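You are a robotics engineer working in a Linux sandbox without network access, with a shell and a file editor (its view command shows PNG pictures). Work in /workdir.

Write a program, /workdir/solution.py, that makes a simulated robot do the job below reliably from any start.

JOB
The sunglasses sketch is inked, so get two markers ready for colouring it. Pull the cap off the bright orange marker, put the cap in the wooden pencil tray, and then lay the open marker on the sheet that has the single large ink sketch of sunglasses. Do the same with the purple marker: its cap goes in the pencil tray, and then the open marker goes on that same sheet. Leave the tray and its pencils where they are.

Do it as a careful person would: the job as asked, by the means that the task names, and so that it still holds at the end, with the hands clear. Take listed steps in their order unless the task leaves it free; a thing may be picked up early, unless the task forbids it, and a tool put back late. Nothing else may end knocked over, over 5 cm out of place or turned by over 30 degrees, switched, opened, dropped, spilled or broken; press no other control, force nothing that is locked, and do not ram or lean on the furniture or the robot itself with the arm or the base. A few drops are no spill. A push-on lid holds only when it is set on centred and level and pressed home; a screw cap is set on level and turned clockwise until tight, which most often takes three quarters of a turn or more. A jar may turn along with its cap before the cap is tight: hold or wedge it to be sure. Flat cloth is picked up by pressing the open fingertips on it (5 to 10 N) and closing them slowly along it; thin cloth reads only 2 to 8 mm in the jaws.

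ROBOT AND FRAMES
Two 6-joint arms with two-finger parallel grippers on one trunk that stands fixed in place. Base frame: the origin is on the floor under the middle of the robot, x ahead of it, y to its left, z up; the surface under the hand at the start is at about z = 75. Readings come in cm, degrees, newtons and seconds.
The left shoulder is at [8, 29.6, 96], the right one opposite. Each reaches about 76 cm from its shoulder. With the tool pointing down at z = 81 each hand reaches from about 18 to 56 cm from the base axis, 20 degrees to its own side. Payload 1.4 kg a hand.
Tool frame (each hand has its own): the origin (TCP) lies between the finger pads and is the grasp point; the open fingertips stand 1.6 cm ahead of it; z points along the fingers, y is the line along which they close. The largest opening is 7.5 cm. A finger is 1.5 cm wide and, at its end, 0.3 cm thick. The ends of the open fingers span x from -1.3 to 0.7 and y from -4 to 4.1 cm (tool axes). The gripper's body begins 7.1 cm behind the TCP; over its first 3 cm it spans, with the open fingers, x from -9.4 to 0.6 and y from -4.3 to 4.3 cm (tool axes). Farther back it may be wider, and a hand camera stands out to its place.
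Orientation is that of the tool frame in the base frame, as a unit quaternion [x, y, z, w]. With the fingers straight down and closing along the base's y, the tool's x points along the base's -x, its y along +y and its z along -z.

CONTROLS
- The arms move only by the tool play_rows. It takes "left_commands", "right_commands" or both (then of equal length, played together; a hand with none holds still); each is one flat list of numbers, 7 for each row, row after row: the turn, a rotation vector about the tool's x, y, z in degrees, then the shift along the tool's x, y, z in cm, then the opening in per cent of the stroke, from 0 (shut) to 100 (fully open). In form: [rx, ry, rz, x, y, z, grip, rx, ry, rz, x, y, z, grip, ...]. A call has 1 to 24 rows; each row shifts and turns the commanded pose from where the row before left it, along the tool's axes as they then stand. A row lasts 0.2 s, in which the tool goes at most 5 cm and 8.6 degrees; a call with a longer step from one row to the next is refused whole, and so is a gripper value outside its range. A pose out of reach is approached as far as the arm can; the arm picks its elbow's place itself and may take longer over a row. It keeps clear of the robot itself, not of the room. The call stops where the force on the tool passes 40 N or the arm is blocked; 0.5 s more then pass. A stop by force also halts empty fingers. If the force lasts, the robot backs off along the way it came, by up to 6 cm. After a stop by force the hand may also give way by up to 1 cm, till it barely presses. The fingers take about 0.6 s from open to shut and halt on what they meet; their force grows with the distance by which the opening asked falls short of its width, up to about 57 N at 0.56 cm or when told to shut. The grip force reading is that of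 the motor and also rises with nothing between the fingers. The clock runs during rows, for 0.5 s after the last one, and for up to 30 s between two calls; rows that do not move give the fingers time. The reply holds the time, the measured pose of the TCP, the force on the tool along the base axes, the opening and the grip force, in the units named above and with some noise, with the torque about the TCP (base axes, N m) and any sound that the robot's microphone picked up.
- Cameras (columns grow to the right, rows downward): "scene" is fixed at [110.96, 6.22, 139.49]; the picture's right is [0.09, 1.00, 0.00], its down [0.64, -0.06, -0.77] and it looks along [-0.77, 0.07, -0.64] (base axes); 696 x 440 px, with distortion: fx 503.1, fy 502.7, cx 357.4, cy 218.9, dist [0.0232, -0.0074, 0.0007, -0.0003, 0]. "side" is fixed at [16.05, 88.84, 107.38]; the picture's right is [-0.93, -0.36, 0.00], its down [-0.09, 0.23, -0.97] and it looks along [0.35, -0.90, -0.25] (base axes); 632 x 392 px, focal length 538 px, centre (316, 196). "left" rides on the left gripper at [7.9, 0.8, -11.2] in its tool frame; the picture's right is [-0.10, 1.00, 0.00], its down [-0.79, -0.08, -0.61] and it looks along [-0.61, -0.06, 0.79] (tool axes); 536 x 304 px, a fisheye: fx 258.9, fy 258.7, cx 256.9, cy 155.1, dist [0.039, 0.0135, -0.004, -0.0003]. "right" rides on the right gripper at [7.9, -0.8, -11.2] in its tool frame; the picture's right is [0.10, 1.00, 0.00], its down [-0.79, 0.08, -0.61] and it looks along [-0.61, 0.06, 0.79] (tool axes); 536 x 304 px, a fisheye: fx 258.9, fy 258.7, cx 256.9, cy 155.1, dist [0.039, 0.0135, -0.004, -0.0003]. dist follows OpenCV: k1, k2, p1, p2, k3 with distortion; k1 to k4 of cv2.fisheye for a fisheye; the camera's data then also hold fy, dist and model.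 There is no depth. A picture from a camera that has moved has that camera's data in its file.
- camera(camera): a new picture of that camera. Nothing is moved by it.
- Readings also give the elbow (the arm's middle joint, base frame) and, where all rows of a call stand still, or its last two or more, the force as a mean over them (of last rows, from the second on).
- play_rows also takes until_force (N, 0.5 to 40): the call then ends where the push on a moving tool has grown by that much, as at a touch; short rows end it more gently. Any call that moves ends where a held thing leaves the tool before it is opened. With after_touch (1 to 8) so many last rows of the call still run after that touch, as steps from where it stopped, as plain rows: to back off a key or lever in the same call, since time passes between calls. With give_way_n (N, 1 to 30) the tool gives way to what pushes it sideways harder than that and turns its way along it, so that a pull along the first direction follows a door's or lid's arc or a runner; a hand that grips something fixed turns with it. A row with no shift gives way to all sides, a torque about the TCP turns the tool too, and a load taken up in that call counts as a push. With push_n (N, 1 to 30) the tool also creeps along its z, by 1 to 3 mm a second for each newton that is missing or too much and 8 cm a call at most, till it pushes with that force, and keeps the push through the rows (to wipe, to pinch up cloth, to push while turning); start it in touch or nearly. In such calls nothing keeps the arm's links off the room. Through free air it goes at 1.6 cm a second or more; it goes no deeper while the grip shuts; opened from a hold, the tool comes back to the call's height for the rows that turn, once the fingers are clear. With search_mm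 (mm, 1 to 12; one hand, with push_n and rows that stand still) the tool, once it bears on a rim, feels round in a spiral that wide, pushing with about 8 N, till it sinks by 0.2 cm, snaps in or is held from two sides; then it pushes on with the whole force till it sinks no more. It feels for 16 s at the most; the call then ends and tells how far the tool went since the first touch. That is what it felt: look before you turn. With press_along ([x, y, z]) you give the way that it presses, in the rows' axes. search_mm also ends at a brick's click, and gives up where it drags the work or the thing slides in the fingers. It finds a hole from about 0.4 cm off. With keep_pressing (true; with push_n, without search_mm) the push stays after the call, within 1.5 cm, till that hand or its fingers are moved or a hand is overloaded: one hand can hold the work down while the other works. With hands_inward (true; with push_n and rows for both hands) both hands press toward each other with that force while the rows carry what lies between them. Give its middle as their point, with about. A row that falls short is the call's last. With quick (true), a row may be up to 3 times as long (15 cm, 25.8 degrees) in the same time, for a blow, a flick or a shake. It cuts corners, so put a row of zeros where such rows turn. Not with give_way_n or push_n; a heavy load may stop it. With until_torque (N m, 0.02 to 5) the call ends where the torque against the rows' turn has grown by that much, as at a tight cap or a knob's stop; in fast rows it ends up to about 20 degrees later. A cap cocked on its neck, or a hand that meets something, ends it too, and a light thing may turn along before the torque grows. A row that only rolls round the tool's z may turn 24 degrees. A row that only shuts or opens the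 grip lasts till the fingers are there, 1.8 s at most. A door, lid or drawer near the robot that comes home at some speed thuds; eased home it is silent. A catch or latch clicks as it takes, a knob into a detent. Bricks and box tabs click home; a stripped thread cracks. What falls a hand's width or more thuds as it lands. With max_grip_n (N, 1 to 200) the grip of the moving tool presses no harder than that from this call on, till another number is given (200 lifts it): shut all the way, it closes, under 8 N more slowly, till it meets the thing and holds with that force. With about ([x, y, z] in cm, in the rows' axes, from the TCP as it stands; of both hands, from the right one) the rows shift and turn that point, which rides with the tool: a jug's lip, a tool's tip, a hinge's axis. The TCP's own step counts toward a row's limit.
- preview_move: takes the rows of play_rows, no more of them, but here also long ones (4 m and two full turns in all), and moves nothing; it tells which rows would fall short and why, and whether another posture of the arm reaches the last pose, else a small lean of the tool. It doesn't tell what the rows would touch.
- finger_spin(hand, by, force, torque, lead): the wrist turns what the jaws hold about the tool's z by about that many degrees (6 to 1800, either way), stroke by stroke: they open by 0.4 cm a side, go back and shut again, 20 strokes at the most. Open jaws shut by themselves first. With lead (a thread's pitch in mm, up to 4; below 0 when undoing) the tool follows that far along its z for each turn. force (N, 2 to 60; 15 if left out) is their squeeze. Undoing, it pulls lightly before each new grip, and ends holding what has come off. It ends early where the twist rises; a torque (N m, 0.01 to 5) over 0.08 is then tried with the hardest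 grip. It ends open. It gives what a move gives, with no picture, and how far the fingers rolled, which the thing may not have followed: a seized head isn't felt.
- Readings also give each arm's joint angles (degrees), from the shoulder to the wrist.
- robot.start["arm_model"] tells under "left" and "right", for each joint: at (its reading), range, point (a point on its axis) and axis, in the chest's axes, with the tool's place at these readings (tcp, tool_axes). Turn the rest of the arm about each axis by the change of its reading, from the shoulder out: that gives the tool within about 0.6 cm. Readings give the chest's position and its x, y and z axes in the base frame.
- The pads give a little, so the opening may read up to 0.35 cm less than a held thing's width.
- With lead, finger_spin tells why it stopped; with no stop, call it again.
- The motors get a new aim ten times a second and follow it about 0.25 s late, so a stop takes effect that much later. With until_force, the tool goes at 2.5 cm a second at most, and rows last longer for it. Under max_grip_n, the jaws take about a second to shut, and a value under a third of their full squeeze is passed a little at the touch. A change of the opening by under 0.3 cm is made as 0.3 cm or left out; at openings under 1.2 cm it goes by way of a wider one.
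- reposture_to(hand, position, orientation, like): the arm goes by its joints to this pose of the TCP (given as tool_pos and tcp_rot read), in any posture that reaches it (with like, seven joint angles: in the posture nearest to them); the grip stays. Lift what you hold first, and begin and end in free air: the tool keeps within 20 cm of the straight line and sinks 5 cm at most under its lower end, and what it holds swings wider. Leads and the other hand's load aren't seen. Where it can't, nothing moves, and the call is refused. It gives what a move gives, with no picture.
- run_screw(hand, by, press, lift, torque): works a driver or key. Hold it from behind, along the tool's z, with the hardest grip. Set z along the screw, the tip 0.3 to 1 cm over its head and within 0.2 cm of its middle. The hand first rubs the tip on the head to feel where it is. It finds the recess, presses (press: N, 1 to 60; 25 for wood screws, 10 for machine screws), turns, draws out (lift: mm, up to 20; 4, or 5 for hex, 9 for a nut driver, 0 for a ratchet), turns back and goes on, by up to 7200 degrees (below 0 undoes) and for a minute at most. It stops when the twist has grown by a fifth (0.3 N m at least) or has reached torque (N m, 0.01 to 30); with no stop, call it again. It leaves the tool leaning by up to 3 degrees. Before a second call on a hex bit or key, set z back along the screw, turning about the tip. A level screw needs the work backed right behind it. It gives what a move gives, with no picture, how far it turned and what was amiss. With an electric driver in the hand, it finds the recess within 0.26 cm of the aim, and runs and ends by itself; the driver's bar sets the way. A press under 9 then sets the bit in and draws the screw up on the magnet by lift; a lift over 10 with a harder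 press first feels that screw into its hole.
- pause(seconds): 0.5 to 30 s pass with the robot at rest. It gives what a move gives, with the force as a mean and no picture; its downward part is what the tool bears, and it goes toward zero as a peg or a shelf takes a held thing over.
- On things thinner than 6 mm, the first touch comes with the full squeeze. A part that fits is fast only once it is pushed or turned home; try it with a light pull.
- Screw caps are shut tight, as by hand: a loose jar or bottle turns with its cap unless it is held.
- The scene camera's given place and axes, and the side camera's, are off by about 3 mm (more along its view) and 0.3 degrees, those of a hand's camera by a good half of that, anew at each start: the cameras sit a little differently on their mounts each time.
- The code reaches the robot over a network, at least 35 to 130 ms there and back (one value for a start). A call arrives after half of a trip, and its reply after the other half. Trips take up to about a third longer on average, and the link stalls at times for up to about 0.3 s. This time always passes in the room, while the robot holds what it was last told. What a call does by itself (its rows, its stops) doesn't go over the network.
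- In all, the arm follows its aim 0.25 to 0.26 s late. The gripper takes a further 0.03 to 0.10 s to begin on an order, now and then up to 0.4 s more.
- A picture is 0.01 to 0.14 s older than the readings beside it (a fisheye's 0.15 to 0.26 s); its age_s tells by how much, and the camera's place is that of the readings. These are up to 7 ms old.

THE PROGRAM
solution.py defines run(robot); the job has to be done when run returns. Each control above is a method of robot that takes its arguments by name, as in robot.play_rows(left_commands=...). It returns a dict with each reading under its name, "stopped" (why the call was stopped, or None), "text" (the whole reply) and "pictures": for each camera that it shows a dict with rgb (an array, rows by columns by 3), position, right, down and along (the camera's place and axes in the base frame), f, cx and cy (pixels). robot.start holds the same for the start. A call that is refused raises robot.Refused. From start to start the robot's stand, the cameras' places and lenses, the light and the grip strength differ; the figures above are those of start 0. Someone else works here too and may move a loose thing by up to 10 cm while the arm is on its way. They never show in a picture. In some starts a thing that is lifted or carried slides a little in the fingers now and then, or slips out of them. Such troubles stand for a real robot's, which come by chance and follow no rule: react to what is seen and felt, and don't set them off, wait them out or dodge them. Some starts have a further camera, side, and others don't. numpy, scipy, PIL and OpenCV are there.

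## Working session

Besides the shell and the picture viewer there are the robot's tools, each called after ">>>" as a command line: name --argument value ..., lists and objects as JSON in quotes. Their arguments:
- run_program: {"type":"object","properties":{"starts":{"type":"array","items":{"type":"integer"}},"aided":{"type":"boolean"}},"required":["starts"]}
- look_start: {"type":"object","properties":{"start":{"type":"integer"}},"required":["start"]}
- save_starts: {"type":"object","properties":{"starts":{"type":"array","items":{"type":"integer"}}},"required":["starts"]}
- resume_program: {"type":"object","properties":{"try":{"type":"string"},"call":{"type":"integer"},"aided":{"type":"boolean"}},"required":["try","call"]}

Start 0 reads:
time_s: 0.0
left_tool_pos: [36.76, 22.93, 96.11]
left_tcp_rot: [0.001, 1.0, -0.004, 0.0]
left_ft_force: [0.1, 0.6, -0.1]
left_moment: [0.0, -0.04, -0.01]
left_width: 7.5
left_grasp_force: 0.1
left_joint angles: [11.2, 19.1, 0.0, 86.5, 74.3, 89.6, 11.1]
left_elbow: [16.4, 27.91, 121.01]
right_tool_pos: [25.75, -8.56, 101.13]
right_tcp_rot: [0.0, 1.0, 0.004, -0.002]
right_ft_force: [0.8, 0.1, -0.2]
right_moment: [-0.01, 0.02, 0.01]
right_width: 7.5
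right_grasp_force: 0.0
right_joint angles: [41.4, 11.5, 0.0, 84.8, 83.6, 89.6, 41.3]
right_elbow: [11.41, -25.2, 121.9]
chest position: [-0.01, -0.01, 96.0]
chest axes: [[1.0, -0.0002, 0.0], [0.0002, 1.0, 0.0], [0.0, 0.0, 1.0]]
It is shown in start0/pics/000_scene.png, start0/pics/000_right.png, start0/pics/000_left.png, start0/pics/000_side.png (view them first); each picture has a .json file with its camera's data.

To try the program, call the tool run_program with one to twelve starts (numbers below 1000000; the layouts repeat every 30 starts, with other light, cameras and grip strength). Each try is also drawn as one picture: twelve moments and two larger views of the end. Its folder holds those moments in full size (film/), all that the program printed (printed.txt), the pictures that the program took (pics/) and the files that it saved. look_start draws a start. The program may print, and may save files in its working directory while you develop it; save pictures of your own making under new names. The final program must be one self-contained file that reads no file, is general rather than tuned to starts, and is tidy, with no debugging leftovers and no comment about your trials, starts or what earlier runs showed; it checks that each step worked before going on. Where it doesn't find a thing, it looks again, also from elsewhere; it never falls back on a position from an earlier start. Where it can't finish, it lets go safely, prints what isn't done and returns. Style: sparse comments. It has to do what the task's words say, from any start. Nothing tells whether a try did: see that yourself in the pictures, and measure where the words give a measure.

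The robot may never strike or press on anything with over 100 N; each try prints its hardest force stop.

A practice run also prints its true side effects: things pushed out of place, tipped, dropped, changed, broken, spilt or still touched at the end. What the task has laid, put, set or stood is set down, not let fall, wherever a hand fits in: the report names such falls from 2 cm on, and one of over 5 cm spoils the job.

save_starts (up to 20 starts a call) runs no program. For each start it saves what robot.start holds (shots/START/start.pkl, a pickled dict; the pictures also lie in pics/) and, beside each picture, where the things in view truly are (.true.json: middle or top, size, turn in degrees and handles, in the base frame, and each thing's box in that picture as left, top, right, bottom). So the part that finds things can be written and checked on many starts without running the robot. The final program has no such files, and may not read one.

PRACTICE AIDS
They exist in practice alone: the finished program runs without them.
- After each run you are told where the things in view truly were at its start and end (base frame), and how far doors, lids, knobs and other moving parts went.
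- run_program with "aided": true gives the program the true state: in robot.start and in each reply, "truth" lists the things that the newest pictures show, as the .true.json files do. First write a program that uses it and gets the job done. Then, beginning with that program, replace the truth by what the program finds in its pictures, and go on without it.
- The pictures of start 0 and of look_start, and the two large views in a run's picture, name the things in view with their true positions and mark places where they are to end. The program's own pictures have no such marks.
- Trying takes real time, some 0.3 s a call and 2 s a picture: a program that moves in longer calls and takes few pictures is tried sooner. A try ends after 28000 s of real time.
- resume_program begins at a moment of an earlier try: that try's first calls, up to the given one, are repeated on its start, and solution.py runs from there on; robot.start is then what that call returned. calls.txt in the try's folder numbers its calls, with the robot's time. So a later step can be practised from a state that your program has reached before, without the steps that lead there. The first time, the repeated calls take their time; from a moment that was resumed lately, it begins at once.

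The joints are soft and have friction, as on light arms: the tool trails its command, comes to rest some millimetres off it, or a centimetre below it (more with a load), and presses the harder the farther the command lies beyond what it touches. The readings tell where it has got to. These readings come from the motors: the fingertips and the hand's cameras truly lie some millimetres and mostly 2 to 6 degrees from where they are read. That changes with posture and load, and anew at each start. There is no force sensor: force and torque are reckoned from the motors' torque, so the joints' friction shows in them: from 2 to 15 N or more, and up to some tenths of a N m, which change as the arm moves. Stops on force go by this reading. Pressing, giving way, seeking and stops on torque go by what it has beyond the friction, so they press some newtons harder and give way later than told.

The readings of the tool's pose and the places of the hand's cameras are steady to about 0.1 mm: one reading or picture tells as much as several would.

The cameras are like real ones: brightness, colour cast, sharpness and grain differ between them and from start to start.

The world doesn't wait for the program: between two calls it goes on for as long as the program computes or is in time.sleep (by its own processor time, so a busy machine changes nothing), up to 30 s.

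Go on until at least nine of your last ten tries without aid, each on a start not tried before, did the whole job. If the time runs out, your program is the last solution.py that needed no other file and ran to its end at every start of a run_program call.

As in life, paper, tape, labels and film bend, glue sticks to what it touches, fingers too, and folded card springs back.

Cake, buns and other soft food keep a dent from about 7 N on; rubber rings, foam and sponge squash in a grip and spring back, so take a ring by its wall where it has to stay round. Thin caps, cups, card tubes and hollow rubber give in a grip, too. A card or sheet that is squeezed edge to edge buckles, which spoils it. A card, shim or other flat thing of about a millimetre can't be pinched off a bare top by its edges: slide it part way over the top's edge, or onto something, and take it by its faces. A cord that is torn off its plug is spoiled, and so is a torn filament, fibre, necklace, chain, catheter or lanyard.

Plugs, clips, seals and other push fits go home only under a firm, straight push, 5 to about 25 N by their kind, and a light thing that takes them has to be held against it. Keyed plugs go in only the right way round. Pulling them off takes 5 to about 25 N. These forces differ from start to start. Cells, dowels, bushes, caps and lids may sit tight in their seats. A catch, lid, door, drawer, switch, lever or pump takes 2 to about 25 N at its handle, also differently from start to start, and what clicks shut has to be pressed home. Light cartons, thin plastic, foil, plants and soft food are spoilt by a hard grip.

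```bash
cd /workdir; ls -laR . | head -50; for f in start0/pics/*.json; do echo $f; cat $f; echo; done; nproc; free -g; python3 -c "import cv2, numpy, scipy; print(cv2.__version__, numpy.__version__, scipy.__version__)"; python3 --version; pip list 2>/dev/null | head -80
```

```text
.:
total 16
drwxr-xr-x  4 agent agent 4096 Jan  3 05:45 .
drwxr-xr-x 22 root  root  4096 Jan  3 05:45 ..
drwxr-xr-x  2 agent agent 4096 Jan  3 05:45 pics
drwxr-xr-x  3 agent agent 4096 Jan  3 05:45 start0

./pics:
total 8
drwxr-xr-x 2 agent agent 4096 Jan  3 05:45 .
drwxr-xr-x 4 agent agent 4096 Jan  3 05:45 ..

./start0:
total 12
drwxr-xr-x 3 agent agent 4096 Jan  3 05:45 .
drwxr-xr-x 4 agent agent 4096 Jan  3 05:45 ..
drwxr-xr-x 2 agent agent 4096 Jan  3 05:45 pics

./start0/pics:
total 1288
drwxr-xr-x 2 agent agent   4096 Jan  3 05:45 .
drwxr-xr-x 3 agent agent   4096 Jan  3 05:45 ..
-rw-r--r-- 1 agent agent    269 Jan  1  1970 000_left.json
-rw-r--r-- 1 agent agent 262700 Jan  1  1970 000_left.png
-rw-r--r-- 1 agent agent    269 Jan  1  1970 000_right.json
-rw-r--r-- 1 agent agent 231492 Jan  1  1970 000_right.png
-rw-r--r-- 1 agent agent    273 Jan  1  1970 000_scene.json
-rw-r--r-- 1 agent agent 461839 Jan  1  1970 000_scene.png
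-rw-r--r-- 1 agent agent    194 Jan  1  1970 000_side.json
-rw-r--r-- 1 agent agent 330345 Jan  1  1970 000_side.png
start0/pics/000_left.json
{"position": [28.7, 23.8, 107.28], "right": [0.1008, 0.9949, -0.0079], "down": [0.7868, -0.0749, 0.6128], "along": [0.609, -0.068, -0.7902], "f": 258.9, "cx": 256.9, "cy": 155.1, "fy": 258.7, "dist": [0.039, 0.0135, -0.004, -0.0003], "model": "fisheye", "age_s": 0.195}
start0/pics/000_right.json
{"position": [18.08, -9.43, 112.37], "right": [-0.0977, 0.9952, 0.0068], "down": [0.79, 0.0733, 0.6087], "along": [0.6053, 0.0649, -0.7934], "f": 258.9, "cx": 256.9, "cy": 155.1, "fy": 258.7, "dist": [0.039, 0.0135, -0.004, -0.0003], "model": "fisheye", "age_s": 0.234}
start0/pics/000_scene.json
{"position": [110.96, 6.22, 139.49], "right": [0.0868, 0.9962, 0.0], "down": [0.6369, -0.0555, -0.769], "along": [-0.7661, 0.0668, -0.6393], "f": 503.1, "cx": 357.4, "cy": 218.9, "fy": 502.7, "dist": [0.0232, -0.0074, 0.0007, -0.0003, 0], "model": "radial", "age_s": 0.055}
start0/pics/000_side.json
{"position": [16.05, 88.84, 107.38], "right": [-0.9336, -0.3583, 0.0], "down": [-0.09, 0.2344, -0.968], "along": [0.3468, -0.9037, -0.2511], "f": 538.5, "cx": 316.0, "cy": 196.0, "age_s": 0.052}
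2
               total        used        free      shared  buff/cache   available
Mem:               3           0           3           0           0           3
Swap:              0           0           0
4.12.0 2.3.5 1.16.1
Python 3.13.15
```

View /workdir/start0/pics/000_scene.png

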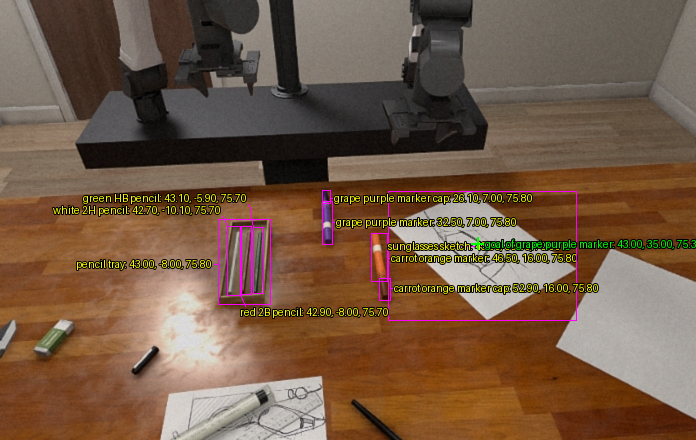

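View /workdir/start0/pics/000_right.png

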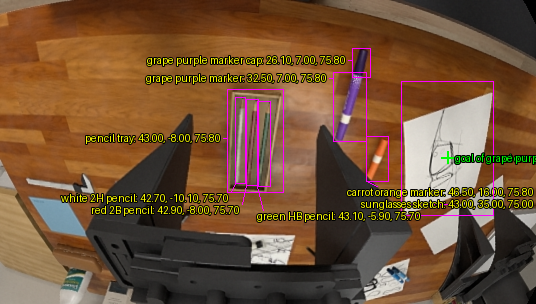

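View /workdir/start0/pics/000_left.png

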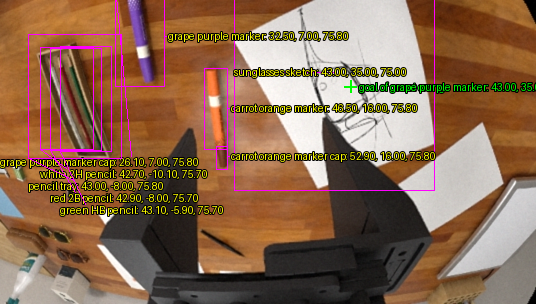

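View /workdir/start0/pics/000_side.png

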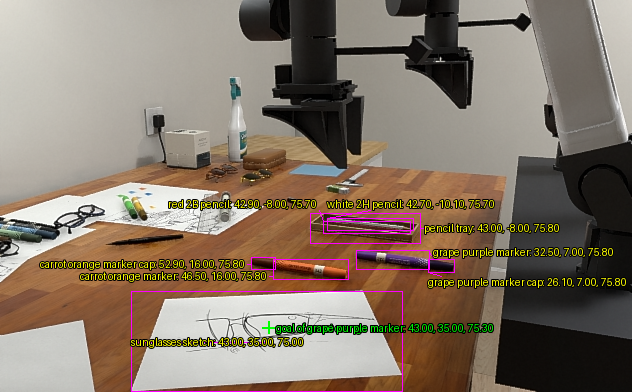

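>>> save_starts --starts '[0,1,2,3,4,5,6,7,8,9,10,11,12,13,14,15,16,17,18,19]'

```text
shots/0: start.pkl, pics/000_scene.true.json, pics/000_right.true.json, pics/000_left.true.json, pics/000_side.true.json
shots/1: start.pkl, pics/000_scene.true.json, pics/000_right.true.json, pics/000_left.true.json, pics/000_side.true.json
shots/2: start.pkl, pics/000_scene.true.json, pics/000_right.true.json, pics/000_left.true.json, pics/000_side.true.json
shots/3: start.pkl, pics/000_scene.true.json, pics/000_right.true.json, pics/000_left.true.json, pics/000_side.true.json
shots/4: start.pkl, pics/000_scene.true.json, pics/000_right.true.json, pics/000_left.true.json, pics/000_side.true.json
shots/5: start.pkl, pics/000_scene.true.json, pics/000_right.true.json, pics/000_left.true.json, pics/000_side.true.json
shots/6: start.pkl, pics/000_scene.true.json, pics/000_right.true.json, pics/000_left.true.json, pics/000_side.true.json
shots/7: start.pkl, pics/000_scene.true.json, pics/000_right.true.json, pics/000_left.true.json, pics/000_side.true.json
shots/8: start.pkl, pics/000_scene.true.json, pics/000_right.true.json, pics/000_left.true.json, pics/000_side.true.json
shots/9: start.pkl, pics/000_scene.true.json, pics/000_right.true.json, pics/000_left.true.json, pics/000_side.true.json
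shots/10: start.pkl, pics/000_scene.true.json, pics/000_right.true.json, pics/000_left.true.json, pics/000_side.true.json
shots/11: start.pkl, pics/000_scene.true.json, pics/000_right.true.json, pics/000_left.true.json, pics/000_side.true.json
shots/12: start.pkl, pics/000_scene.true.json, pics/000_right.true.json, pics/000_left.true.json, pics/000_side.true.json
shots/13: start.pkl, pics/000_scene.true.json, pics/000_right.true.json, pics/000_left.true.json, pics/000_side.true.json
shots/14: start.pkl, pics/000_scene.true.json, pics/000_right.true.json, pics/000_left.true.json, pics/000_side.true.json
shots/15: start.pkl, pics/000_scene.true.json, pics/000_right.true.json, pics/000_left.true.json, pics/000_side.true.json
shots/16: start.pkl, pics/000_scene.true.json, pics/000_right.true.json, pics/000_left.true.json, pics/000_side.true.json
shots/17: start.pkl, pics/000_scene.true.json, pics/000_right.true.json, pics/000_left.true.json, pics/000_side.true.json
shots/18: start.pkl, pics/000_scene.true.json, pics/000_right.true.json, pics/000_left.true.json, pics/000_side.true.json
shots/19: start.pkl, pics/000_scene.true.json, pics/000_right.true.json, pics/000_left.true.json, pics/000_side.true.json
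```

>>> save_starts --starts '[20,21,22,23,24,25,26,27,28,29,30,31,32,33,34,35,36,37,38,39]'

```text
shots/20: start.pkl, pics/000_scene.true.json, pics/000_right.true.json, pics/000_left.true.json, pics/000_side.true.json
shots/21: start.pkl, pics/000_scene.true.json, pics/000_right.true.json, pics/000_left.true.json, pics/000_side.true.json
shots/22: start.pkl, pics/000_scene.true.json, pics/000_right.true.json, pics/000_left.true.json, pics/000_side.true.json
shots/23: start.pkl, pics/000_scene.true.json, pics/000_right.true.json, pics/000_left.true.json, pics/000_side.true.json
shots/24: start.pkl, pics/000_scene.true.json, pics/000_right.true.json, pics/000_left.true.json, pics/000_side.true.json
shots/25: start.pkl, pics/000_scene.true.json, pics/000_right.true.json, pics/000_left.true.json, pics/000_side.true.json
shots/26: start.pkl, pics/000_scene.true.json, pics/000_right.true.json, pics/000_left.true.json, pics/000_side.true.json
shots/27: start.pkl, pics/000_scene.true.json, pics/000_right.true.json, pics/000_left.true.json, pics/000_side.true.json
shots/28: start.pkl, pics/000_scene.true.json, pics/000_right.true.json, pics/000_left.true.json, pics/000_side.true.json
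shots/29: start.pkl, pics/000_scene.true.json, pics/000_right.true.json, pics/000_left.true.json, pics/000_side.true.json
shots/30: start.pkl, pics/000_scene.true.json, pics/000_right.true.json, pics/000_left.true.json, pics/000_side.true.json
shots/31: start.pkl, pics/000_scene.true.json, pics/000_right.true.json, pics/000_left.true.json, pics/000_side.true.json
shots/32: start.pkl, pics/000_scene.true.json, pics/000_right.true.json, pics/000_left.true.json, pics/000_side.true.json
shots/33: start.pkl, pics/000_scene.true.json, pics/000_right.true.json, pics/000_left.true.json, pics/000_side.true.json
shots/34: start.pkl, pics/000_scene.true.json, pics/000_right.true.json, pics/000_left.true.json, pics/000_side.true.json
shots/35: start.pkl, pics/000_scene.true.json, pics/000_right.true.json, pics/000_left.true.json, pics/000_side.true.json
shots/36: start.pkl, pics/000_scene.true.json, pics/000_right.true.json, pics/000_left.true.json, pics/000_side.true.json
shots/37: start.pkl, pics/000_scene.true.json, pics/000_right.true.json, pics/000_left.true.json, pics/000_side.true.json
shots/38: start.pkl, pics/000_scene.true.json, pics/000_right.true.json, pics/000_left.true.json, pics/000_side.true.json
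shots/39: start.pkl, pics/000_scene.true.json, pics/000_right.true.json, pics/000_left.true.json, pics/000_side.true.json
```

```bash
cd /workdir; ls shots/0 shots/0/pics; cat shots/0/pics/000_scene.true.json; echo; python3 -c "
import pickle,pprint
d=pickle.load(open('shots/0/start.pkl','rb'))
for k,v in d.items():
    if k=='pictures':
        for c,p in v.items(): print(c,{a:(b.shape if a=='rgb' else b) for a,b in p.items()})
    else: print(k, v)
"
```

```text
shots/0:
pics
start.pkl

shots/0/pics:
000_left.json
000_left.png
000_left.true.json
000_right.json
000_right.png
000_right.true.json
000_scene.json
000_scene.png
000_scene.true.json
000_side.json
000_side.png
000_side.true.json
{"time_s": 0.0, "things": [{"name": "carrot orange marker", "centre": [46.5, 16.0, 75.8], "size": [1.5, 1.5, 15.0], "yaw": -90.0, "tilt": 90, "foot_top_z": [75.0, 76.5], "box": [371, 233, 387, 281]}, {"name": "pencil tray", "top": [43.0, -8.0, 75.4], "size": [6.6, 19.0], "yaw": -90.0}, {"name": "sunglasses sketch", "centre": [43.0, 35.0, 75.0], "corners": [[60.4, 31.8, 75.0], [50.5, 51.0, 75.0], [25.6, 38.2, 75.0], [35.5, 19.0, 75.0]], "top_z": 75.1, "own_corners": [[25.6, 38.2, 75.0], [35.5, 19.0, 75.0], [60.4, 31.8, 75.0], [50.5, 51.0, 75.0]], "lies_open": 1.0, "box": [388, 191, 576, 320]}, {"name": "grape purple marker", "centre": [32.5, 7.0, 75.8], "size": [1.5, 1.5, 15.0], "yaw": -90.0, "tilt": 90, "foot_top_z": [75.0, 76.5], "box": [322, 201, 332, 244]}, {"name": "carrot orange marker cap", "centre": [52.9, 16.0, 75.8], "size": [1.5, 1.5, 3.9], "yaw": -90.0, "tilt": 90, "foot_top_z": [75.0, 76.5], "box": [379, 278, 390, 300]}, {"name": "grape purple marker cap", "centre": [26.1, 7.0, 75.8], "size": [1.5, 1.5, 3.9], "yaw": -90.0, "tilt": 90, "foot_top_z": [75.0, 76.5], "box": [322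, 190, 330, 203]}, {"name": "white 2H pencil", "centre": [42.7, -10.1, 75.7], "size": [0.8, 0.7, 17.4], "yaw": 90.0, "tilt": 90, "foot_top_z": [75.4, 76.1], "box": [227, 226, 241, 295]}, {"name": "pencil tray", "centre": [43.0, -8.0, 75.8], "size": [7.5, 20.0, 1.6], "yaw": -90.0, "tilt": 0, "foot_top_z": [75.0, 76.6], "box": [218, 219, 270, 304]}, {"name": "red 2B pencil", "centre": [42.9, -8.0, 75.7], "size": [0.8, 0.7, 17.4], "yaw": 90.0, "tilt": 90, "foot_top_z": [75.4, 76.1], "box": [240, 226, 251, 294]}, {"name": "green HB pencil", "centre": [43.1, -5.9, 75.7], "size": [0.8, 0.7, 17.4], "yaw": 90.0, "tilt": 90, "foot_top_z": [75.4, 76.1], "box": [253, 227, 263, 293]}]}
stopped None
text time_s: 0.0
left_tool_pos: [36.76, 22.93, 96.11]
left_tcp_rot: [0.001, 1.0, -0.004, 0.0]
left_ft_force: [0.1, 0.6, -0.1]
left_moment: [0.0, -0.04, -0.01]
left_width: 7.5
left_grasp_force: 0.1
left_joint angles: [11.2, 19.1, 0.0, 86.5, 74.3, 89.6, 11.1]
left_elbow: [16.4, 27.91, 121.01]
right_tool_pos: [25.75, -8.56, 101.13]
right_tcp_rot: [0.0, 1.0, 0.004, -0.002]
right_ft_force: [0.8, 0.1, -0.2]
right_moment: [-0.01, 0.02, 0.01]
right_width: 7.5
right_grasp_force: 0.0
right_joint angles: [41.4, 11.5, 0.0, 84.8, 83.6, 89.6, 41.3]
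right_elbow: [11.41, -25.2, 121.9]
chest position: [-0.01, -0.01, 96.0]
chest axes: [[1.0, -0.0002, 0.0], [0.0002, 1.0, 0.0], [0.0, 0.0, 1.0]]
time_s 0.0
left_tool_pos [36.76, 22.93, 96.11]
left_tcp_rot [0.001, 1.0, -0.004, 0.0]
left_ft_force [0.1, 0.6, -0.1]
left_moment [0.0, -0.04, -0.01]
left_width 7.5
left_grasp_force 0.1
left_joint angles [11.2, 19.1, 0.0, 86.5, 74.3, 89.6, 11.1]
left_elbow [16.4, 27.91, 121.01]
right_tool_pos [25.75, -8.56, 101.13]
right_tcp_rot [0.0, 1.0, 0.004, -0.002]
right_ft_force [0.8, 0.1, -0.2]
right_moment [-0.01, 0.02, 0.01]
right_width 7.5
right_grasp_force 0.0
right_joint angles [41.4, 11.5, 0.0, 84.8, 83.6, 89.6, 41.3]
right_elbow [11.41, -25.2, 121.9]
chest position [-0.01, -0.01, 96.0]
chest axes [[1.0, -0.0002, 0.0], [0.0002, 1.0, 0.0], [0.0, 0.0, 1.0]]
scene {'position': array([110.96,   6.22, 139.49]), 'right': array([0.0868, 0.9962, 0.    ]), 'down': array([ 0.6369, -0.0555, -0.769 ]), 'along': array([-0.7661,  0.0668, -0.6393]), 'f': 503.1, 'cx': 357.4, 'cy': 218.9, 'fy': 502.7, 'dist': array([ 0.0232, -0.0074,  0.0007, -0.0003,  0.    ]), 'model': 'radial', 'age_s': 0.055, 'rgb': (440, 696, 3)}
right {'position': array([ 18.08,  -9.43, 112.37]), 'right': array([-0.0977,  0.9952,  0.0068]), 'down': array([0.79  , 0.0733, 0.6087]), 'along': array([ 0.6053,  0.0649, -0.7934]), 'f': 258.9, 'cx': 256.9, 'cy': 155.1, 'fy': 258.7, 'dist': array([ 0.039 ,  0.0135, -0.004 , -0.0003]), 'model': 'fisheye', 'age_s': 0.234, 'rgb': (304, 536, 3)}
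left {'position': array([ 28.7 ,  23.8 , 107.28]), 'right': array([ 0.1008,  0.9949, -0.0079]), 'down': array([ 0.7868, -0.0749,  0.6128]), 'along': array([ 0.609 , -0.068 , -0.7902]), 'f': 258.9, 'cx': 256.9, 'cy': 155.1, 'fy': 258.7, 'dist': array([ 0.039 ,  0.0135, -0.004 , -0.0003]), 'model': 'fisheye', 'age_s': 0.195, 'rgb': (304, 536, 3)}
side {'position': array([ 16.05,  88.84, 107.38]), 'right': array([-0.9336, -0.3583,  0.    ]), 'down': array([-0.09  ,  0.2344, -0.968 ]), 'along': array([ 0.3468, -0.9037, -0.2511]), 'f': 538.5, 'cx': 316.0, 'cy': 196.0, 'age_s': 0.052, 'rgb': (392, 632, 3)}
arm_model {'left': {'at': [11.19, 19.07, 0.0, 86.54, 74.26, 89.57, 11.05], 'range': [[-148.0, 173.0], [-88.0, 118.0], [0.0, 0.0], [2.0, 175.0], [-88.0, 88.0], [2.0, 178.0], [-118.0, 118.0]], 'point': [[6.0, 30.0, -4.09], [7.96, 29.61, 0.0], [7.96, 29.61, 0.0], [16.42, 27.94, 24.95], [41.16, 23.04, 24.14], [45.05, 22.28, 16.74], [41.17, 23.02, 13.21]], 'axis': [[0.0, 0.0, -1.0], [0.194, 0.981, 0.0], [0.0, 0.0, 0.0], [0.194, 0.981, 0.0], [0.194, 0.981, 0.0], [0.981, -0.194, 0.0022], [-0.0007, 0.0078, 1.0]], 'slides': [False, False, False, False, False, False, False], 'tcp': [36.78, 22.92, 0.1], 'tool_axes': [[-1.0, 0.0024, -0.0007], [0.0024, 1.0, -0.0078], [0.0007, -0.0078, -1.0]]}, 'right': {'at': [41.38, 11.5, 0.0, 84.84, 83.57, 89.58, 41.33], 'range': [[-148.0, 173.0], [-88.0, 118.0], [0.0, 0.0], [2.0, 175.0], [-88.0, 88.0], [2.0, 178.0], [-118.0, 118.0]], 'point': [[6.0, -30.0, -4.09], [7.5, -28.68, 0.0], [7.5, -28.68, 0.0], [11.45, -25.2, 25.87], [30.22, -8.66, 29.13], [33.19, -6.04, 21.74], [30.21, -8.63, 18.2]], 'axis': [[0.0, 0.0, 1.0], [-0.6611, 0.7503, 0.0], [0.0, 0.0, 0.0], [-0.6611, 0.7503, 0.0], [-0.6611, 0.7503, 0.0], [-0.7503, -0.6611, -0.0016], [-0.0036, 0.0065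, -1.0]], 'slides': [False, False, False, False, False, False, False], 'tcp': [25.77, -8.55, 5.12], 'tool_axes': [[-1.0, -0.0009, 0.0036], [-0.0008, 1.0, 0.0065], [-0.0036, 0.0065, -1.0]]}}
```

```bash
cd /workdir; mkdir -p view; python3 -c "
import pickle,cv2,numpy as np
for g in range(5):
    ims=[]
    for s in range(g*6,g*6+6):
        d=pickle.load(open(f'shots/{s}/start.pkl','rb'))
        im=d['pictures']['scene']['rgb'][:,:,::-1].copy()
        print(s,im.shape,list(d['pictures']),d['pictures']['scene']['position'],d['pictures']['scene']['along'],d['left_tool_pos'],d['right_tool_pos'])
        im=cv2.resize(im,(696,440))
        cv2.putText(im,str(s),(10,30),0,1,(0,255,255),2)
        ims.append(im)
    cv2.imwrite(f'view/scenes{g}.png',np.vstack([np.hstack(ims[i:i+2]) for i in (0,2,4)]))
"
```

```text
0 (440, 696, 3) ['scene', 'right', 'left', 'side'] [110.96   6.22 139.49] [-0.7661  0.0668 -0.6393] [36.76, 22.93, 96.11] [25.75, -8.56, 101.13]
1 (440, 696, 3) ['scene', 'right', 'left', 'side'] [101.65 -25.29 144.81] [-0.6591  0.3581 -0.6613] [34.46, 50.12, 92.41] [36.05, -15.28, 94.34]
2 (440, 696, 3) ['scene', 'right', 'left', 'side'] [ 92.63  42.61 147.64] [-0.5493 -0.412  -0.727 ] [29.98, 14.95, 99.12] [30.58, -13.17, 97.9]
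3 (440, 696, 3) ['scene', 'right', 'left', 'side'] [103.58  15.91 148.33] [-0.6716 -0.0596 -0.7385] [32.92, 22.02, 100.48] [31.14, -11.62, 99.98]
4 (440, 696, 3) ['scene', 'right', 'left', 'side'] [ 67.15  64.01 160.52] [-0.2138 -0.6448 -0.7338] [34.35, 50.17, 92.45] [29.38, -15.66, 98.54]
5 (440, 696, 3) ['scene', 'right', 'left', 'side'] [ 69.45 -51.7  144.32] [-0.2942  0.6427 -0.7074] [28.89, 16.78, 100.26] [30.85, -12.23, 97.88]
6 (440, 696, 3) ['scene', 'right', 'left', 'side'] [113.64  -5.67 132.57] [-0.7975  0.2483 -0.5498] [34.27, 19.56, 95.5] [31.9, -9.53, 92.32]
7 (440, 696, 3) ['scene', 'right', 'left', 'side'] [ 61.9   79.88 142.03] [-0.1557 -0.8095 -0.5661] [27.39, 44.5, 98.45] [30.22, -13.91, 101.82]
8 (440, 696, 3) ['scene', 'right', 'left', 'side'] [ 39.94  69.07 160.24] [ 0.0561 -0.6497 -0.7581] [25.81, 46.7, 97.17] [30.24, -13.92, 97.49]
9 (440, 696, 3) ['scene', 'right', 'left', 'side'] [104.56  47.56 134.31] [-0.6912 -0.4122 -0.5935] [32.04, 23.27, 101.63] [31.1, -11.7, 97.5]
10 (440, 696, 3) ['scene', 'right', 'left', 'side'] [ 96.52  14.37 153.63] [-0.5858 -0.1507 -0.7963] [36.61, 13.6, 92.16] [35.67, -16.72, 95.21]
11 (440, 696, 3) ['scene', 'right', 'left', 'side'] [ 91.73  19.3  157.43] [-0.5345 -0.1485 -0.8321] [34.2, 20.05, 97.63] [36.39, -14.97, 92.28]
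12 (440, 696, 3) ['scene', 'right', 'left', 'side'] [ 88.64 -24.35 151.44] [-0.503  0.417 -0.757] [33.01, 21.45, 96.03] [32.37, -7.66, 95.83]
13 (440, 696, 3) ['scene', 'right', 'left', 'side'] [ 90.88 -33.81 149.19] [-0.5214  0.4396 -0.7314] [31.63, 10.87, 97.29] [29.65, -15.33, 97.54]
14 (440, 696, 3) ['scene', 'right', 'left', 'side'] [ 79.84  60.81 161.57] [-0.3438 -0.5723 -0.7445] [32.47, 53.36, 91.98] [36.76, -14.36, 92.31]
15 (440, 696, 3) ['scene', 'right', 'left', 'side'] [ 57.56  80.   151.25] [-0.1483 -0.7227 -0.675 ] [24.09, 48.69, 101.74] [37.03, -13.35, 92.31]
16 (440, 696, 3) ['scene', 'right', 'left', 'side'] [104.82  61.13 135.6 ] [-0.7032 -0.4775 -0.5268] [34.41, 50.17, 92.52] [29.58, -15.43, 97.62]
17 (440, 696, 3) ['scene', 'right', 'left', 'side'] [107.95   6.41 143.19] [-0.7288 -0.0097 -0.6847] [30.21, 14.53, 99.47] [31.07, -11.61, 96.7]
18 (440, 696, 3) ['scene', 'right', 'left', 'side'] [ 71.55  71.75 145.8 ] [-0.3274 -0.7226 -0.6088] [27.43, 44.58, 96.06] [33.03, -21.7, 97.73]
19 (440, 696, 3) ['scene', 'right', 'left', 'side'] [ 96.53  27.42 159.07] [-0.5544 -0.2263 -0.8009] [25.98, 46.85, 98.97] [35.13, -17.53, 92.31]
20 (440, 696, 3) ['scene', 'right', 'left', 'side'] [101.16  15.22 149.18] [-0.6393 -0.1583 -0.7525] [36.27, 15.73, 92.3] [33.22, -21.37, 92.2]
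21 (440, 696, 3) ['scene', 'right', 'left', 'side'] [105.65  35.52 137.91] [-0.6976 -0.3306 -0.6357] [30.15, 14.61, 96.05] [30.39, -13.85, 98.73]
22 (440, 696, 3) ['scene', 'right', 'left', 'side'] [ 96.63  43.27 139.61] [-0.598  -0.4755 -0.6452] [30.74, 13.08, 95.21] [29.82, -14.91, 99.68]
23 (440, 696, 3) ['scene', 'right', 'left', 'side'] [ 68.81  74.51 150.46] [-0.2926 -0.7003 -0.6511] [25.82, 46.68, 98.75] [36.33, -15.28, 92.29]
24 (440, 696, 3) ['scene', 'right', 'left', 'side'] [ 86.78  46.13 146.46] [-0.4631 -0.5359 -0.706 ] [30.41, 13.7, 95.65] [36.49, -14.86, 92.29]
25 (440, 696, 3) ['scene', 'right', 'left', 'side'] [107.89 -15.21 138.42] [-0.7359  0.2951 -0.6094] [30.11, 14.15, 99.65] [25.79, -8.5, 101.36]
26 (440, 696, 3) ['scene', 'right', 'left', 'side'] [107.35 -16.53 138.54] [-0.7307  0.3083 -0.6092] [29.08, 16.4, 99.98] [26.12, -8.19, 98.51]
27 (440, 696, 3) ['scene', 'right', 'left', 'side'] [ 93.61 -20.47 151.32] [-0.5387  0.3921 -0.7457] [36.81, 14.6, 94.43] [36.88, -13.83, 92.28]
28 (440, 696, 3) ['scene', 'right', 'left', 'side'] [107.39  36.17 135.09] [-0.7199 -0.3387 -0.6059] [30.68, 13.58, 98.3] [30.84, -12.37, 100.63]
29 (440, 696, 3) ['scene', 'right', 'left', 'side'] [ 95.27  58.06 147.18] [-0.6115 -0.4319 -0.6629] [25.87, 46.82, 97.3] [31.76, -9.98, 92.32]
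```

View /workdir/view/scenes0.png

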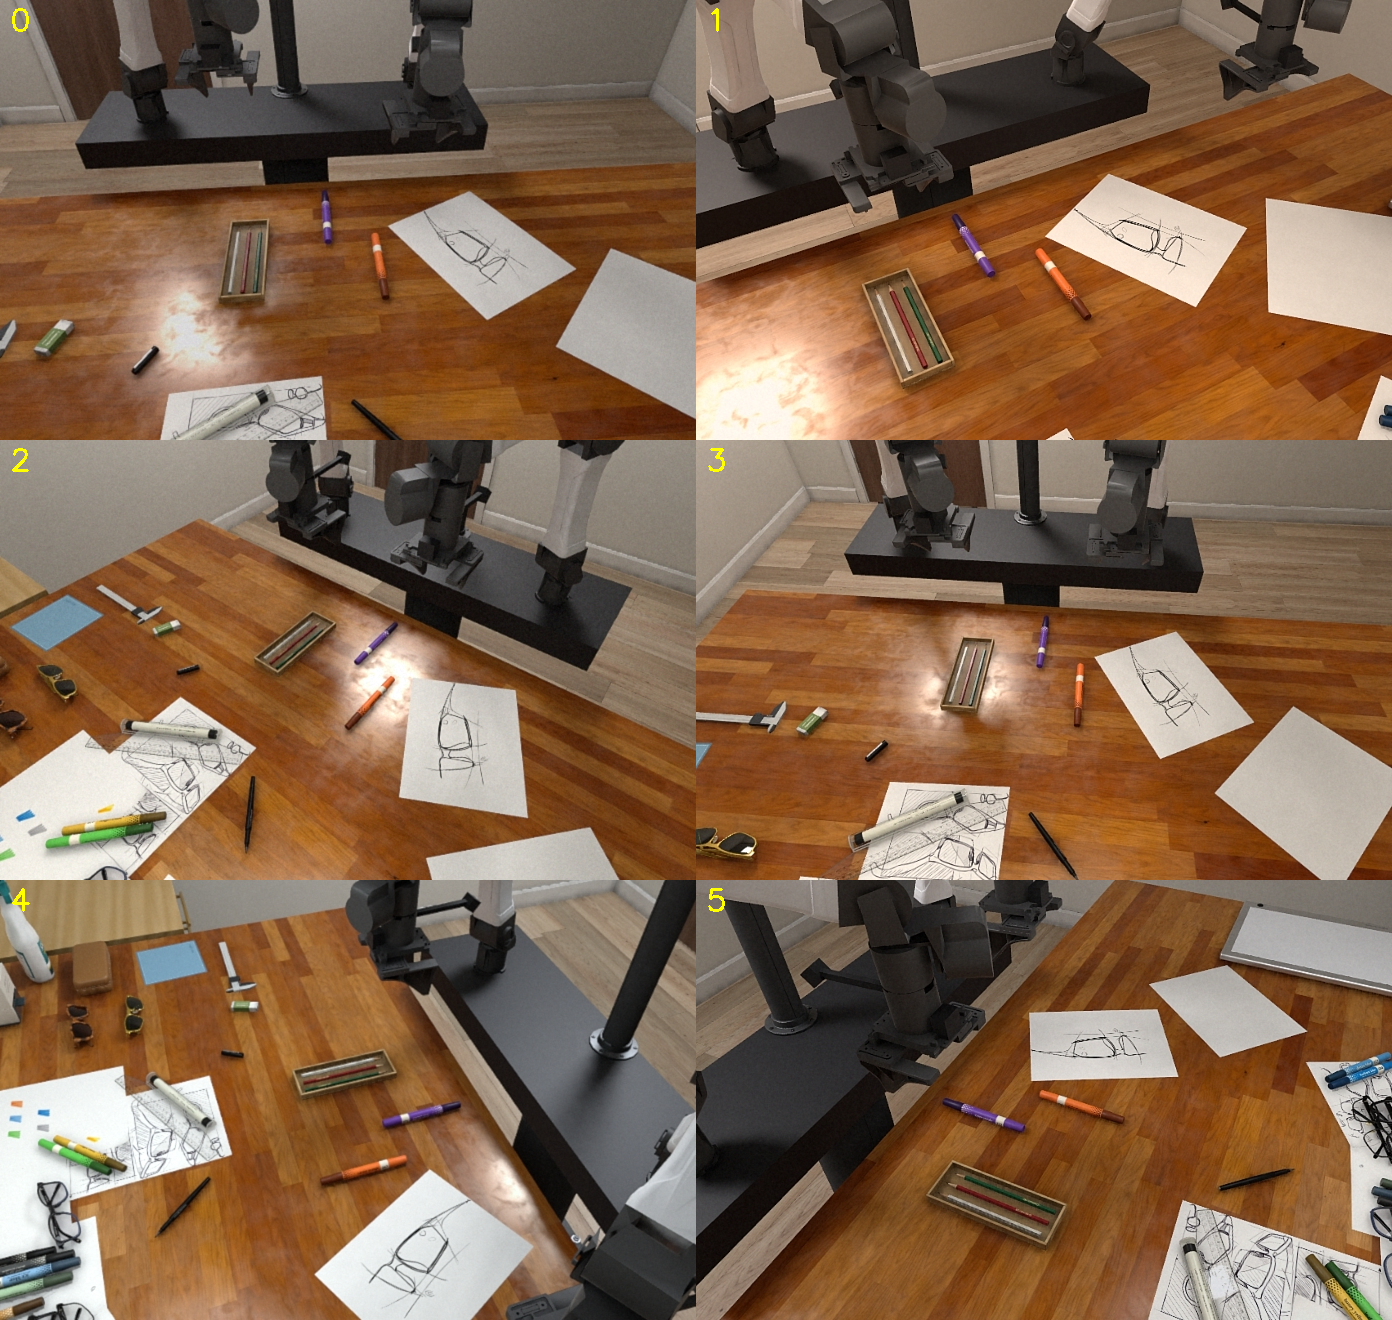

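View /workdir/view/scenes1.png

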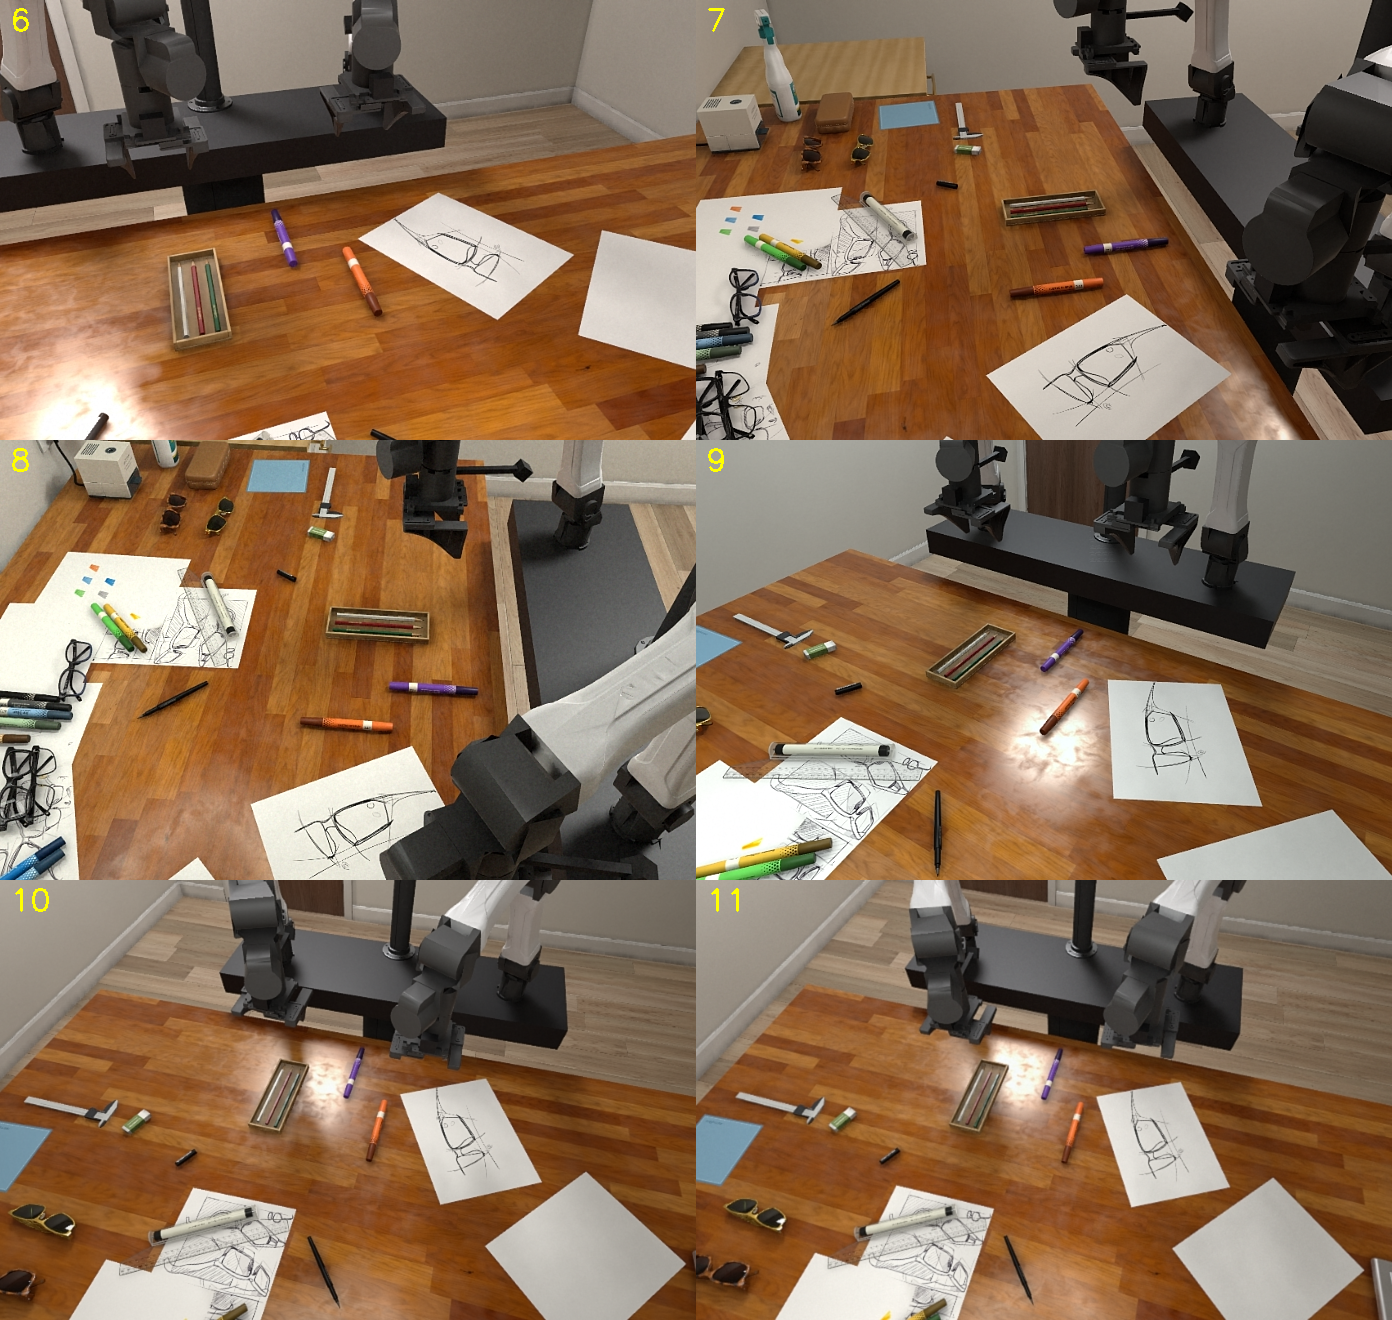

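```bash
cd /workdir; python3 -c "
import json,glob
for s in range(32):
    T={}
    for c in ['scene','left','right','side']:
        for t in json.load(open(f'shots/{s}/pics/000_{c}.true.json'))['things']:
            if 'centre' in t: T[t['name']]=t
    def g(n): 
        t=T.get(n)
        return None if t is None else (t['centre'][:2],t.get('yaw'))
    print(s,'O',g('carrot orange marker'),g('carrot orange marker cap')[0],'P',g('grape purple marker'),g('grape purple marker cap')[0],'tray',g('pencil tray'),'sheet',g('sunglasses sketch')[0],T['sunglasses sketch']['top_z'],len(T),T['carrot orange marker']['size'],T['pencil tray']['size'])
"
```

```text
0 O ([46.5, 16.0], -90.0) [52.9, 16.0] P ([32.5, 7.0], -90.0) [26.1, 7.0] tray ([43.0, -8.0], -90.0) sheet [43.0, 35.0] 75.1 9 [1.5, 1.5, 15.0] [7.5, 20.0, 1.6]
1 O ([46.5, 6.0], -90.0) [52.9, 6.0] P ([32.5, -3.0], -90.0) [26.1, -3.0] tray ([43.0, -18.0], -90.0) sheet [43.0, 25.0] 75.1 14 [1.5, 1.5, 15.0] [7.5, 20.0, 1.6]
2 O ([46.5, 11.0], -90.0) [52.9, 11.0] P ([32.5, 2.0], -90.0) [26.1, 2.0] tray ([43.0, -13.0], -90.0) sheet [43.0, 30.0] 75.1 10 [1.5, 1.5, 15.0] [7.5, 20.0, 1.6]
3 O ([46.5, 16.0], -90.0) [52.9, 16.0] P ([32.5, 7.0], -90.0) [26.1, 7.0] tray ([43.0, -8.0], -90.0) sheet [43.0, 35.0] 75.1 11 [1.5, 1.5, 15.0] [7.5, 20.0, 1.6]
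4 O ([46.5, 6.0], -90.0) [52.9, 6.0] P ([32.5, -3.0], -90.0) [26.1, -3.0] tray ([43.0, -18.0], -90.0) sheet [43.0, 25.0] 75.1 11 [1.5, 1.5, 15.0] [7.5, 20.0, 1.6]
5 O ([46.5, 11.0], -90.0) [52.9, 11.0] P ([32.5, 2.0], -90.0) [26.1, 2.0] tray ([43.0, -13.0], -90.0) sheet [43.0, 30.0] 75.1 10 [1.5, 1.5, 15.0] [7.5, 20.0, 1.6]
6 O ([46.5, 16.0], -90.0) [52.9, 16.0] P ([32.5, 7.0], -90.0) [26.1, 7.0] tray ([43.0, -8.0], -90.0) sheet [43.0, 35.0] 75.1 11 [1.5, 1.5, 15.0] [7.5, 20.0, 1.6]
7 O ([46.5, 6.0], -90.0) [52.9, 6.0] P ([32.5, -3.0], -90.0) [26.1, -3.0] tray ([43.0, -18.0], -90.0) sheet [43.0, 25.0] 75.1 10 [1.5, 1.5, 15.0] [7.5, 20.0, 1.6]
8 O ([46.5, 11.0], -90.0) [52.9, 11.0] P ([32.5, 2.0], -90.0) [26.1, 2.0] tray ([43.0, -13.0], -90.0) sheet [43.0, 30.0] 75.1 12 [1.5, 1.5, 15.0] [7.5, 20.0, 1.6]
9 O ([46.5, 16.0], -90.0) [52.9, 16.0] P ([32.5, 7.0], -90.0) [26.1, 7.0] tray ([43.0, -8.0], -90.0) sheet [43.0, 35.0] 75.1 11 [1.5, 1.5, 15.0] [7.5, 20.0, 1.6]
10 O ([46.5, 6.0], -90.0) [52.9, 6.0] P ([32.5, -3.0], -90.0) [26.1, -3.0] tray ([43.0, -18.0], -90.0) sheet [43.0, 25.0] 75.1 12 [1.5, 1.5, 15.0] [7.5, 20.0, 1.6]
11 O ([46.5, 11.0], -90.0) [52.9, 11.0] P ([32.5, 2.0], -90.0) [26.1, 2.0] tray ([43.0, -13.0], -90.0) sheet [43.0, 30.0] 75.1 13 [1.5, 1.5, 15.0] [7.5, 20.0, 1.6]
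12 O ([46.5, 16.0], -90.0) [52.9, 16.0] P ([32.5, 7.0], -90.0) [26.1, 7.0] tray ([43.0, -8.0], -90.0) sheet [43.0, 35.0] 75.1 11 [1.5, 1.5, 15.0] [7.5, 20.0, 1.6]
13 O ([46.5, 6.0], -90.0) [52.9, 6.0] P ([32.5, -3.0], -90.0) [26.1, -3.0] tray ([43.0, -18.0], -90.0) sheet [43.0, 25.0] 75.1 10 [1.5, 1.5, 15.0] [7.5, 20.0, 1.6]
14 O ([46.5, 11.0], -90.0) [52.9, 11.0] P ([32.5, 2.0], -90.0) [26.1, 2.0] tray ([43.0, -13.0], -90.0) sheet [43.0, 30.0] 75.1 14 [1.5, 1.5, 15.0] [7.5, 20.0, 1.6]
15 O ([46.5, 16.0], -90.0) [52.9, 16.0] P ([32.5, 7.0], -90.0) [26.1, 7.0] tray ([43.0, -8.0], -90.0) sheet [43.0, 35.0] 75.1 14 [1.5, 1.5, 15.0] [7.5, 20.0, 1.6]
16 O ([46.5, 6.0], -90.0) [52.9, 6.0] P ([32.5, -3.0], -90.0) [26.1, -3.0] tray ([43.0, -18.0], -90.0) sheet [43.0, 25.0] 75.1 11 [1.5, 1.5, 15.0] [7.5, 20.0, 1.6]
17 O ([46.5, 11.0], -90.0) [52.9, 11.0] P ([32.5, 2.0], -90.0) [26.1, 2.0] tray ([43.0, -13.0], -90.0) sheet [43.0, 30.0] 75.1 10 [1.5, 1.5, 15.0] [7.5, 20.0, 1.6]
18 O ([46.5, 6.0], -90.0) [52.9, 6.0] P ([32.5, -3.0], -90.0) [26.1, -3.0] tray ([43.0, -18.0], -90.0) sheet [43.0, 25.0] 75.1 12 [1.5, 1.5, 15.0] [7.5, 20.0, 1.6]
19 O ([46.5, 11.0], -90.0) [52.9, 11.0] P ([32.5, 2.0], -90.0) [26.1, 2.0] tray ([43.0, -13.0], -90.0) sheet [43.0, 30.0] 75.1 15 [1.5, 1.5, 15.0] [7.5, 20.0, 1.6]
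20 O ([46.5, 6.0], -90.0) [52.9, 6.0] P ([32.5, -3.0], -90.0) [26.1, -3.0] tray ([43.0, -18.0], -90.0) sheet [43.0, 25.0] 75.1 11 [1.5, 1.5, 15.0] [7.5, 20.0, 1.6]
21 O ([46.5, 11.0], -90.0) [52.9, 11.0] P ([32.5, 2.0], -90.0) [26.1, 2.0] tray ([43.0, -13.0], -90.0) sheet [43.0, 30.0] 75.1 11 [1.5, 1.5, 15.0] [7.5, 20.0, 1.6]
22 O ([46.5, 6.0], -90.0) [52.9, 6.0] P ([32.5, -3.0], -90.0) [26.1, -3.0] tray ([43.0, -18.0], -90.0) sheet [43.0, 25.0] 75.1 9 [1.5, 1.5, 15.0] [7.5, 20.0, 1.6]
23 O ([46.5, 11.0], -90.0) [52.9, 11.0] P ([32.5, 2.0], -90.0) [26.1, 2.0] tray ([43.0, -13.0], -90.0) sheet [43.0, 30.0] 75.1 14 [1.5, 1.5, 15.0] [7.5, 20.0, 1.6]
24 O ([46.5, 6.0], -90.0) [52.9, 6.0] P ([32.5, -3.0], -90.0) [26.1, -3.0] tray ([43.0, -18.0], -90.0) sheet [43.0, 25.0] 75.1 13 [1.5, 1.5, 15.0] [7.5, 20.0, 1.6]
25 O ([46.5, 11.0], -90.0) [52.9, 11.0] P ([32.5, 2.0], -90.0) [26.1, 2.0] tray ([43.0, -13.0], -90.0) sheet [43.0, 30.0] 75.1 9 [1.5, 1.5, 15.0] [7.5, 20.0, 1.6]
26 O ([46.5, 11.0], -90.0) [52.9, 11.0] P ([32.5, 2.0], -90.0) [26.1, 2.0] tray ([43.0, -13.0], -90.0) sheet [43.0, 30.0] 75.1 9 [1.5, 1.5, 15.0] [7.5, 20.0, 1.6]
27 O ([46.5, 11.0], -90.0) [52.9, 11.0] P ([32.5, 2.0], -90.0) [26.1, 2.0] tray ([43.0, -13.0], -90.0) sheet [43.0, 30.0] 75.1 13 [1.5, 1.5, 15.0] [7.5, 20.0, 1.6]
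28 O ([46.5, 11.0], -90.0) [52.9, 11.0] P ([32.5, 2.0], -90.0) [26.1, 2.0] tray ([43.0, -13.0], -90.0) sheet [43.0, 30.0] 75.1 10 [1.5, 1.5, 15.0] [7.5, 20.0, 1.6]
29 O ([46.5, 11.0], -90.0) [52.9, 11.0] P ([32.5, 2.0], -90.0) [26.1, 2.0] tray ([43.0, -13.0], -90.0) sheet [43.0, 30.0] 75.1 12 [1.5, 1.5, 15.0] [7.5, 20.0, 1.6]
30 O ([46.5, 16.0], -90.0) [52.9, 16.0] P ([32.5, 7.0], -90.0) [26.1, 7.0] tray ([43.0, -8.0], -90.0) sheet [43.0, 35.0] 75.1 11 [1.5, 1.5, 15.0] [7.5, 20.0, 1.6]
31 O ([46.5, 6.0], -90.0) [52.9, 6.0] P ([32.5, -3.0], -90.0) [26.1, -3.0] tray ([43.0, -18.0], -90.0) sheet [43.0, 25.0] 75.1 12 [1.5, 1.5, 15.0] [7.5, 20.0, 1.6]
```

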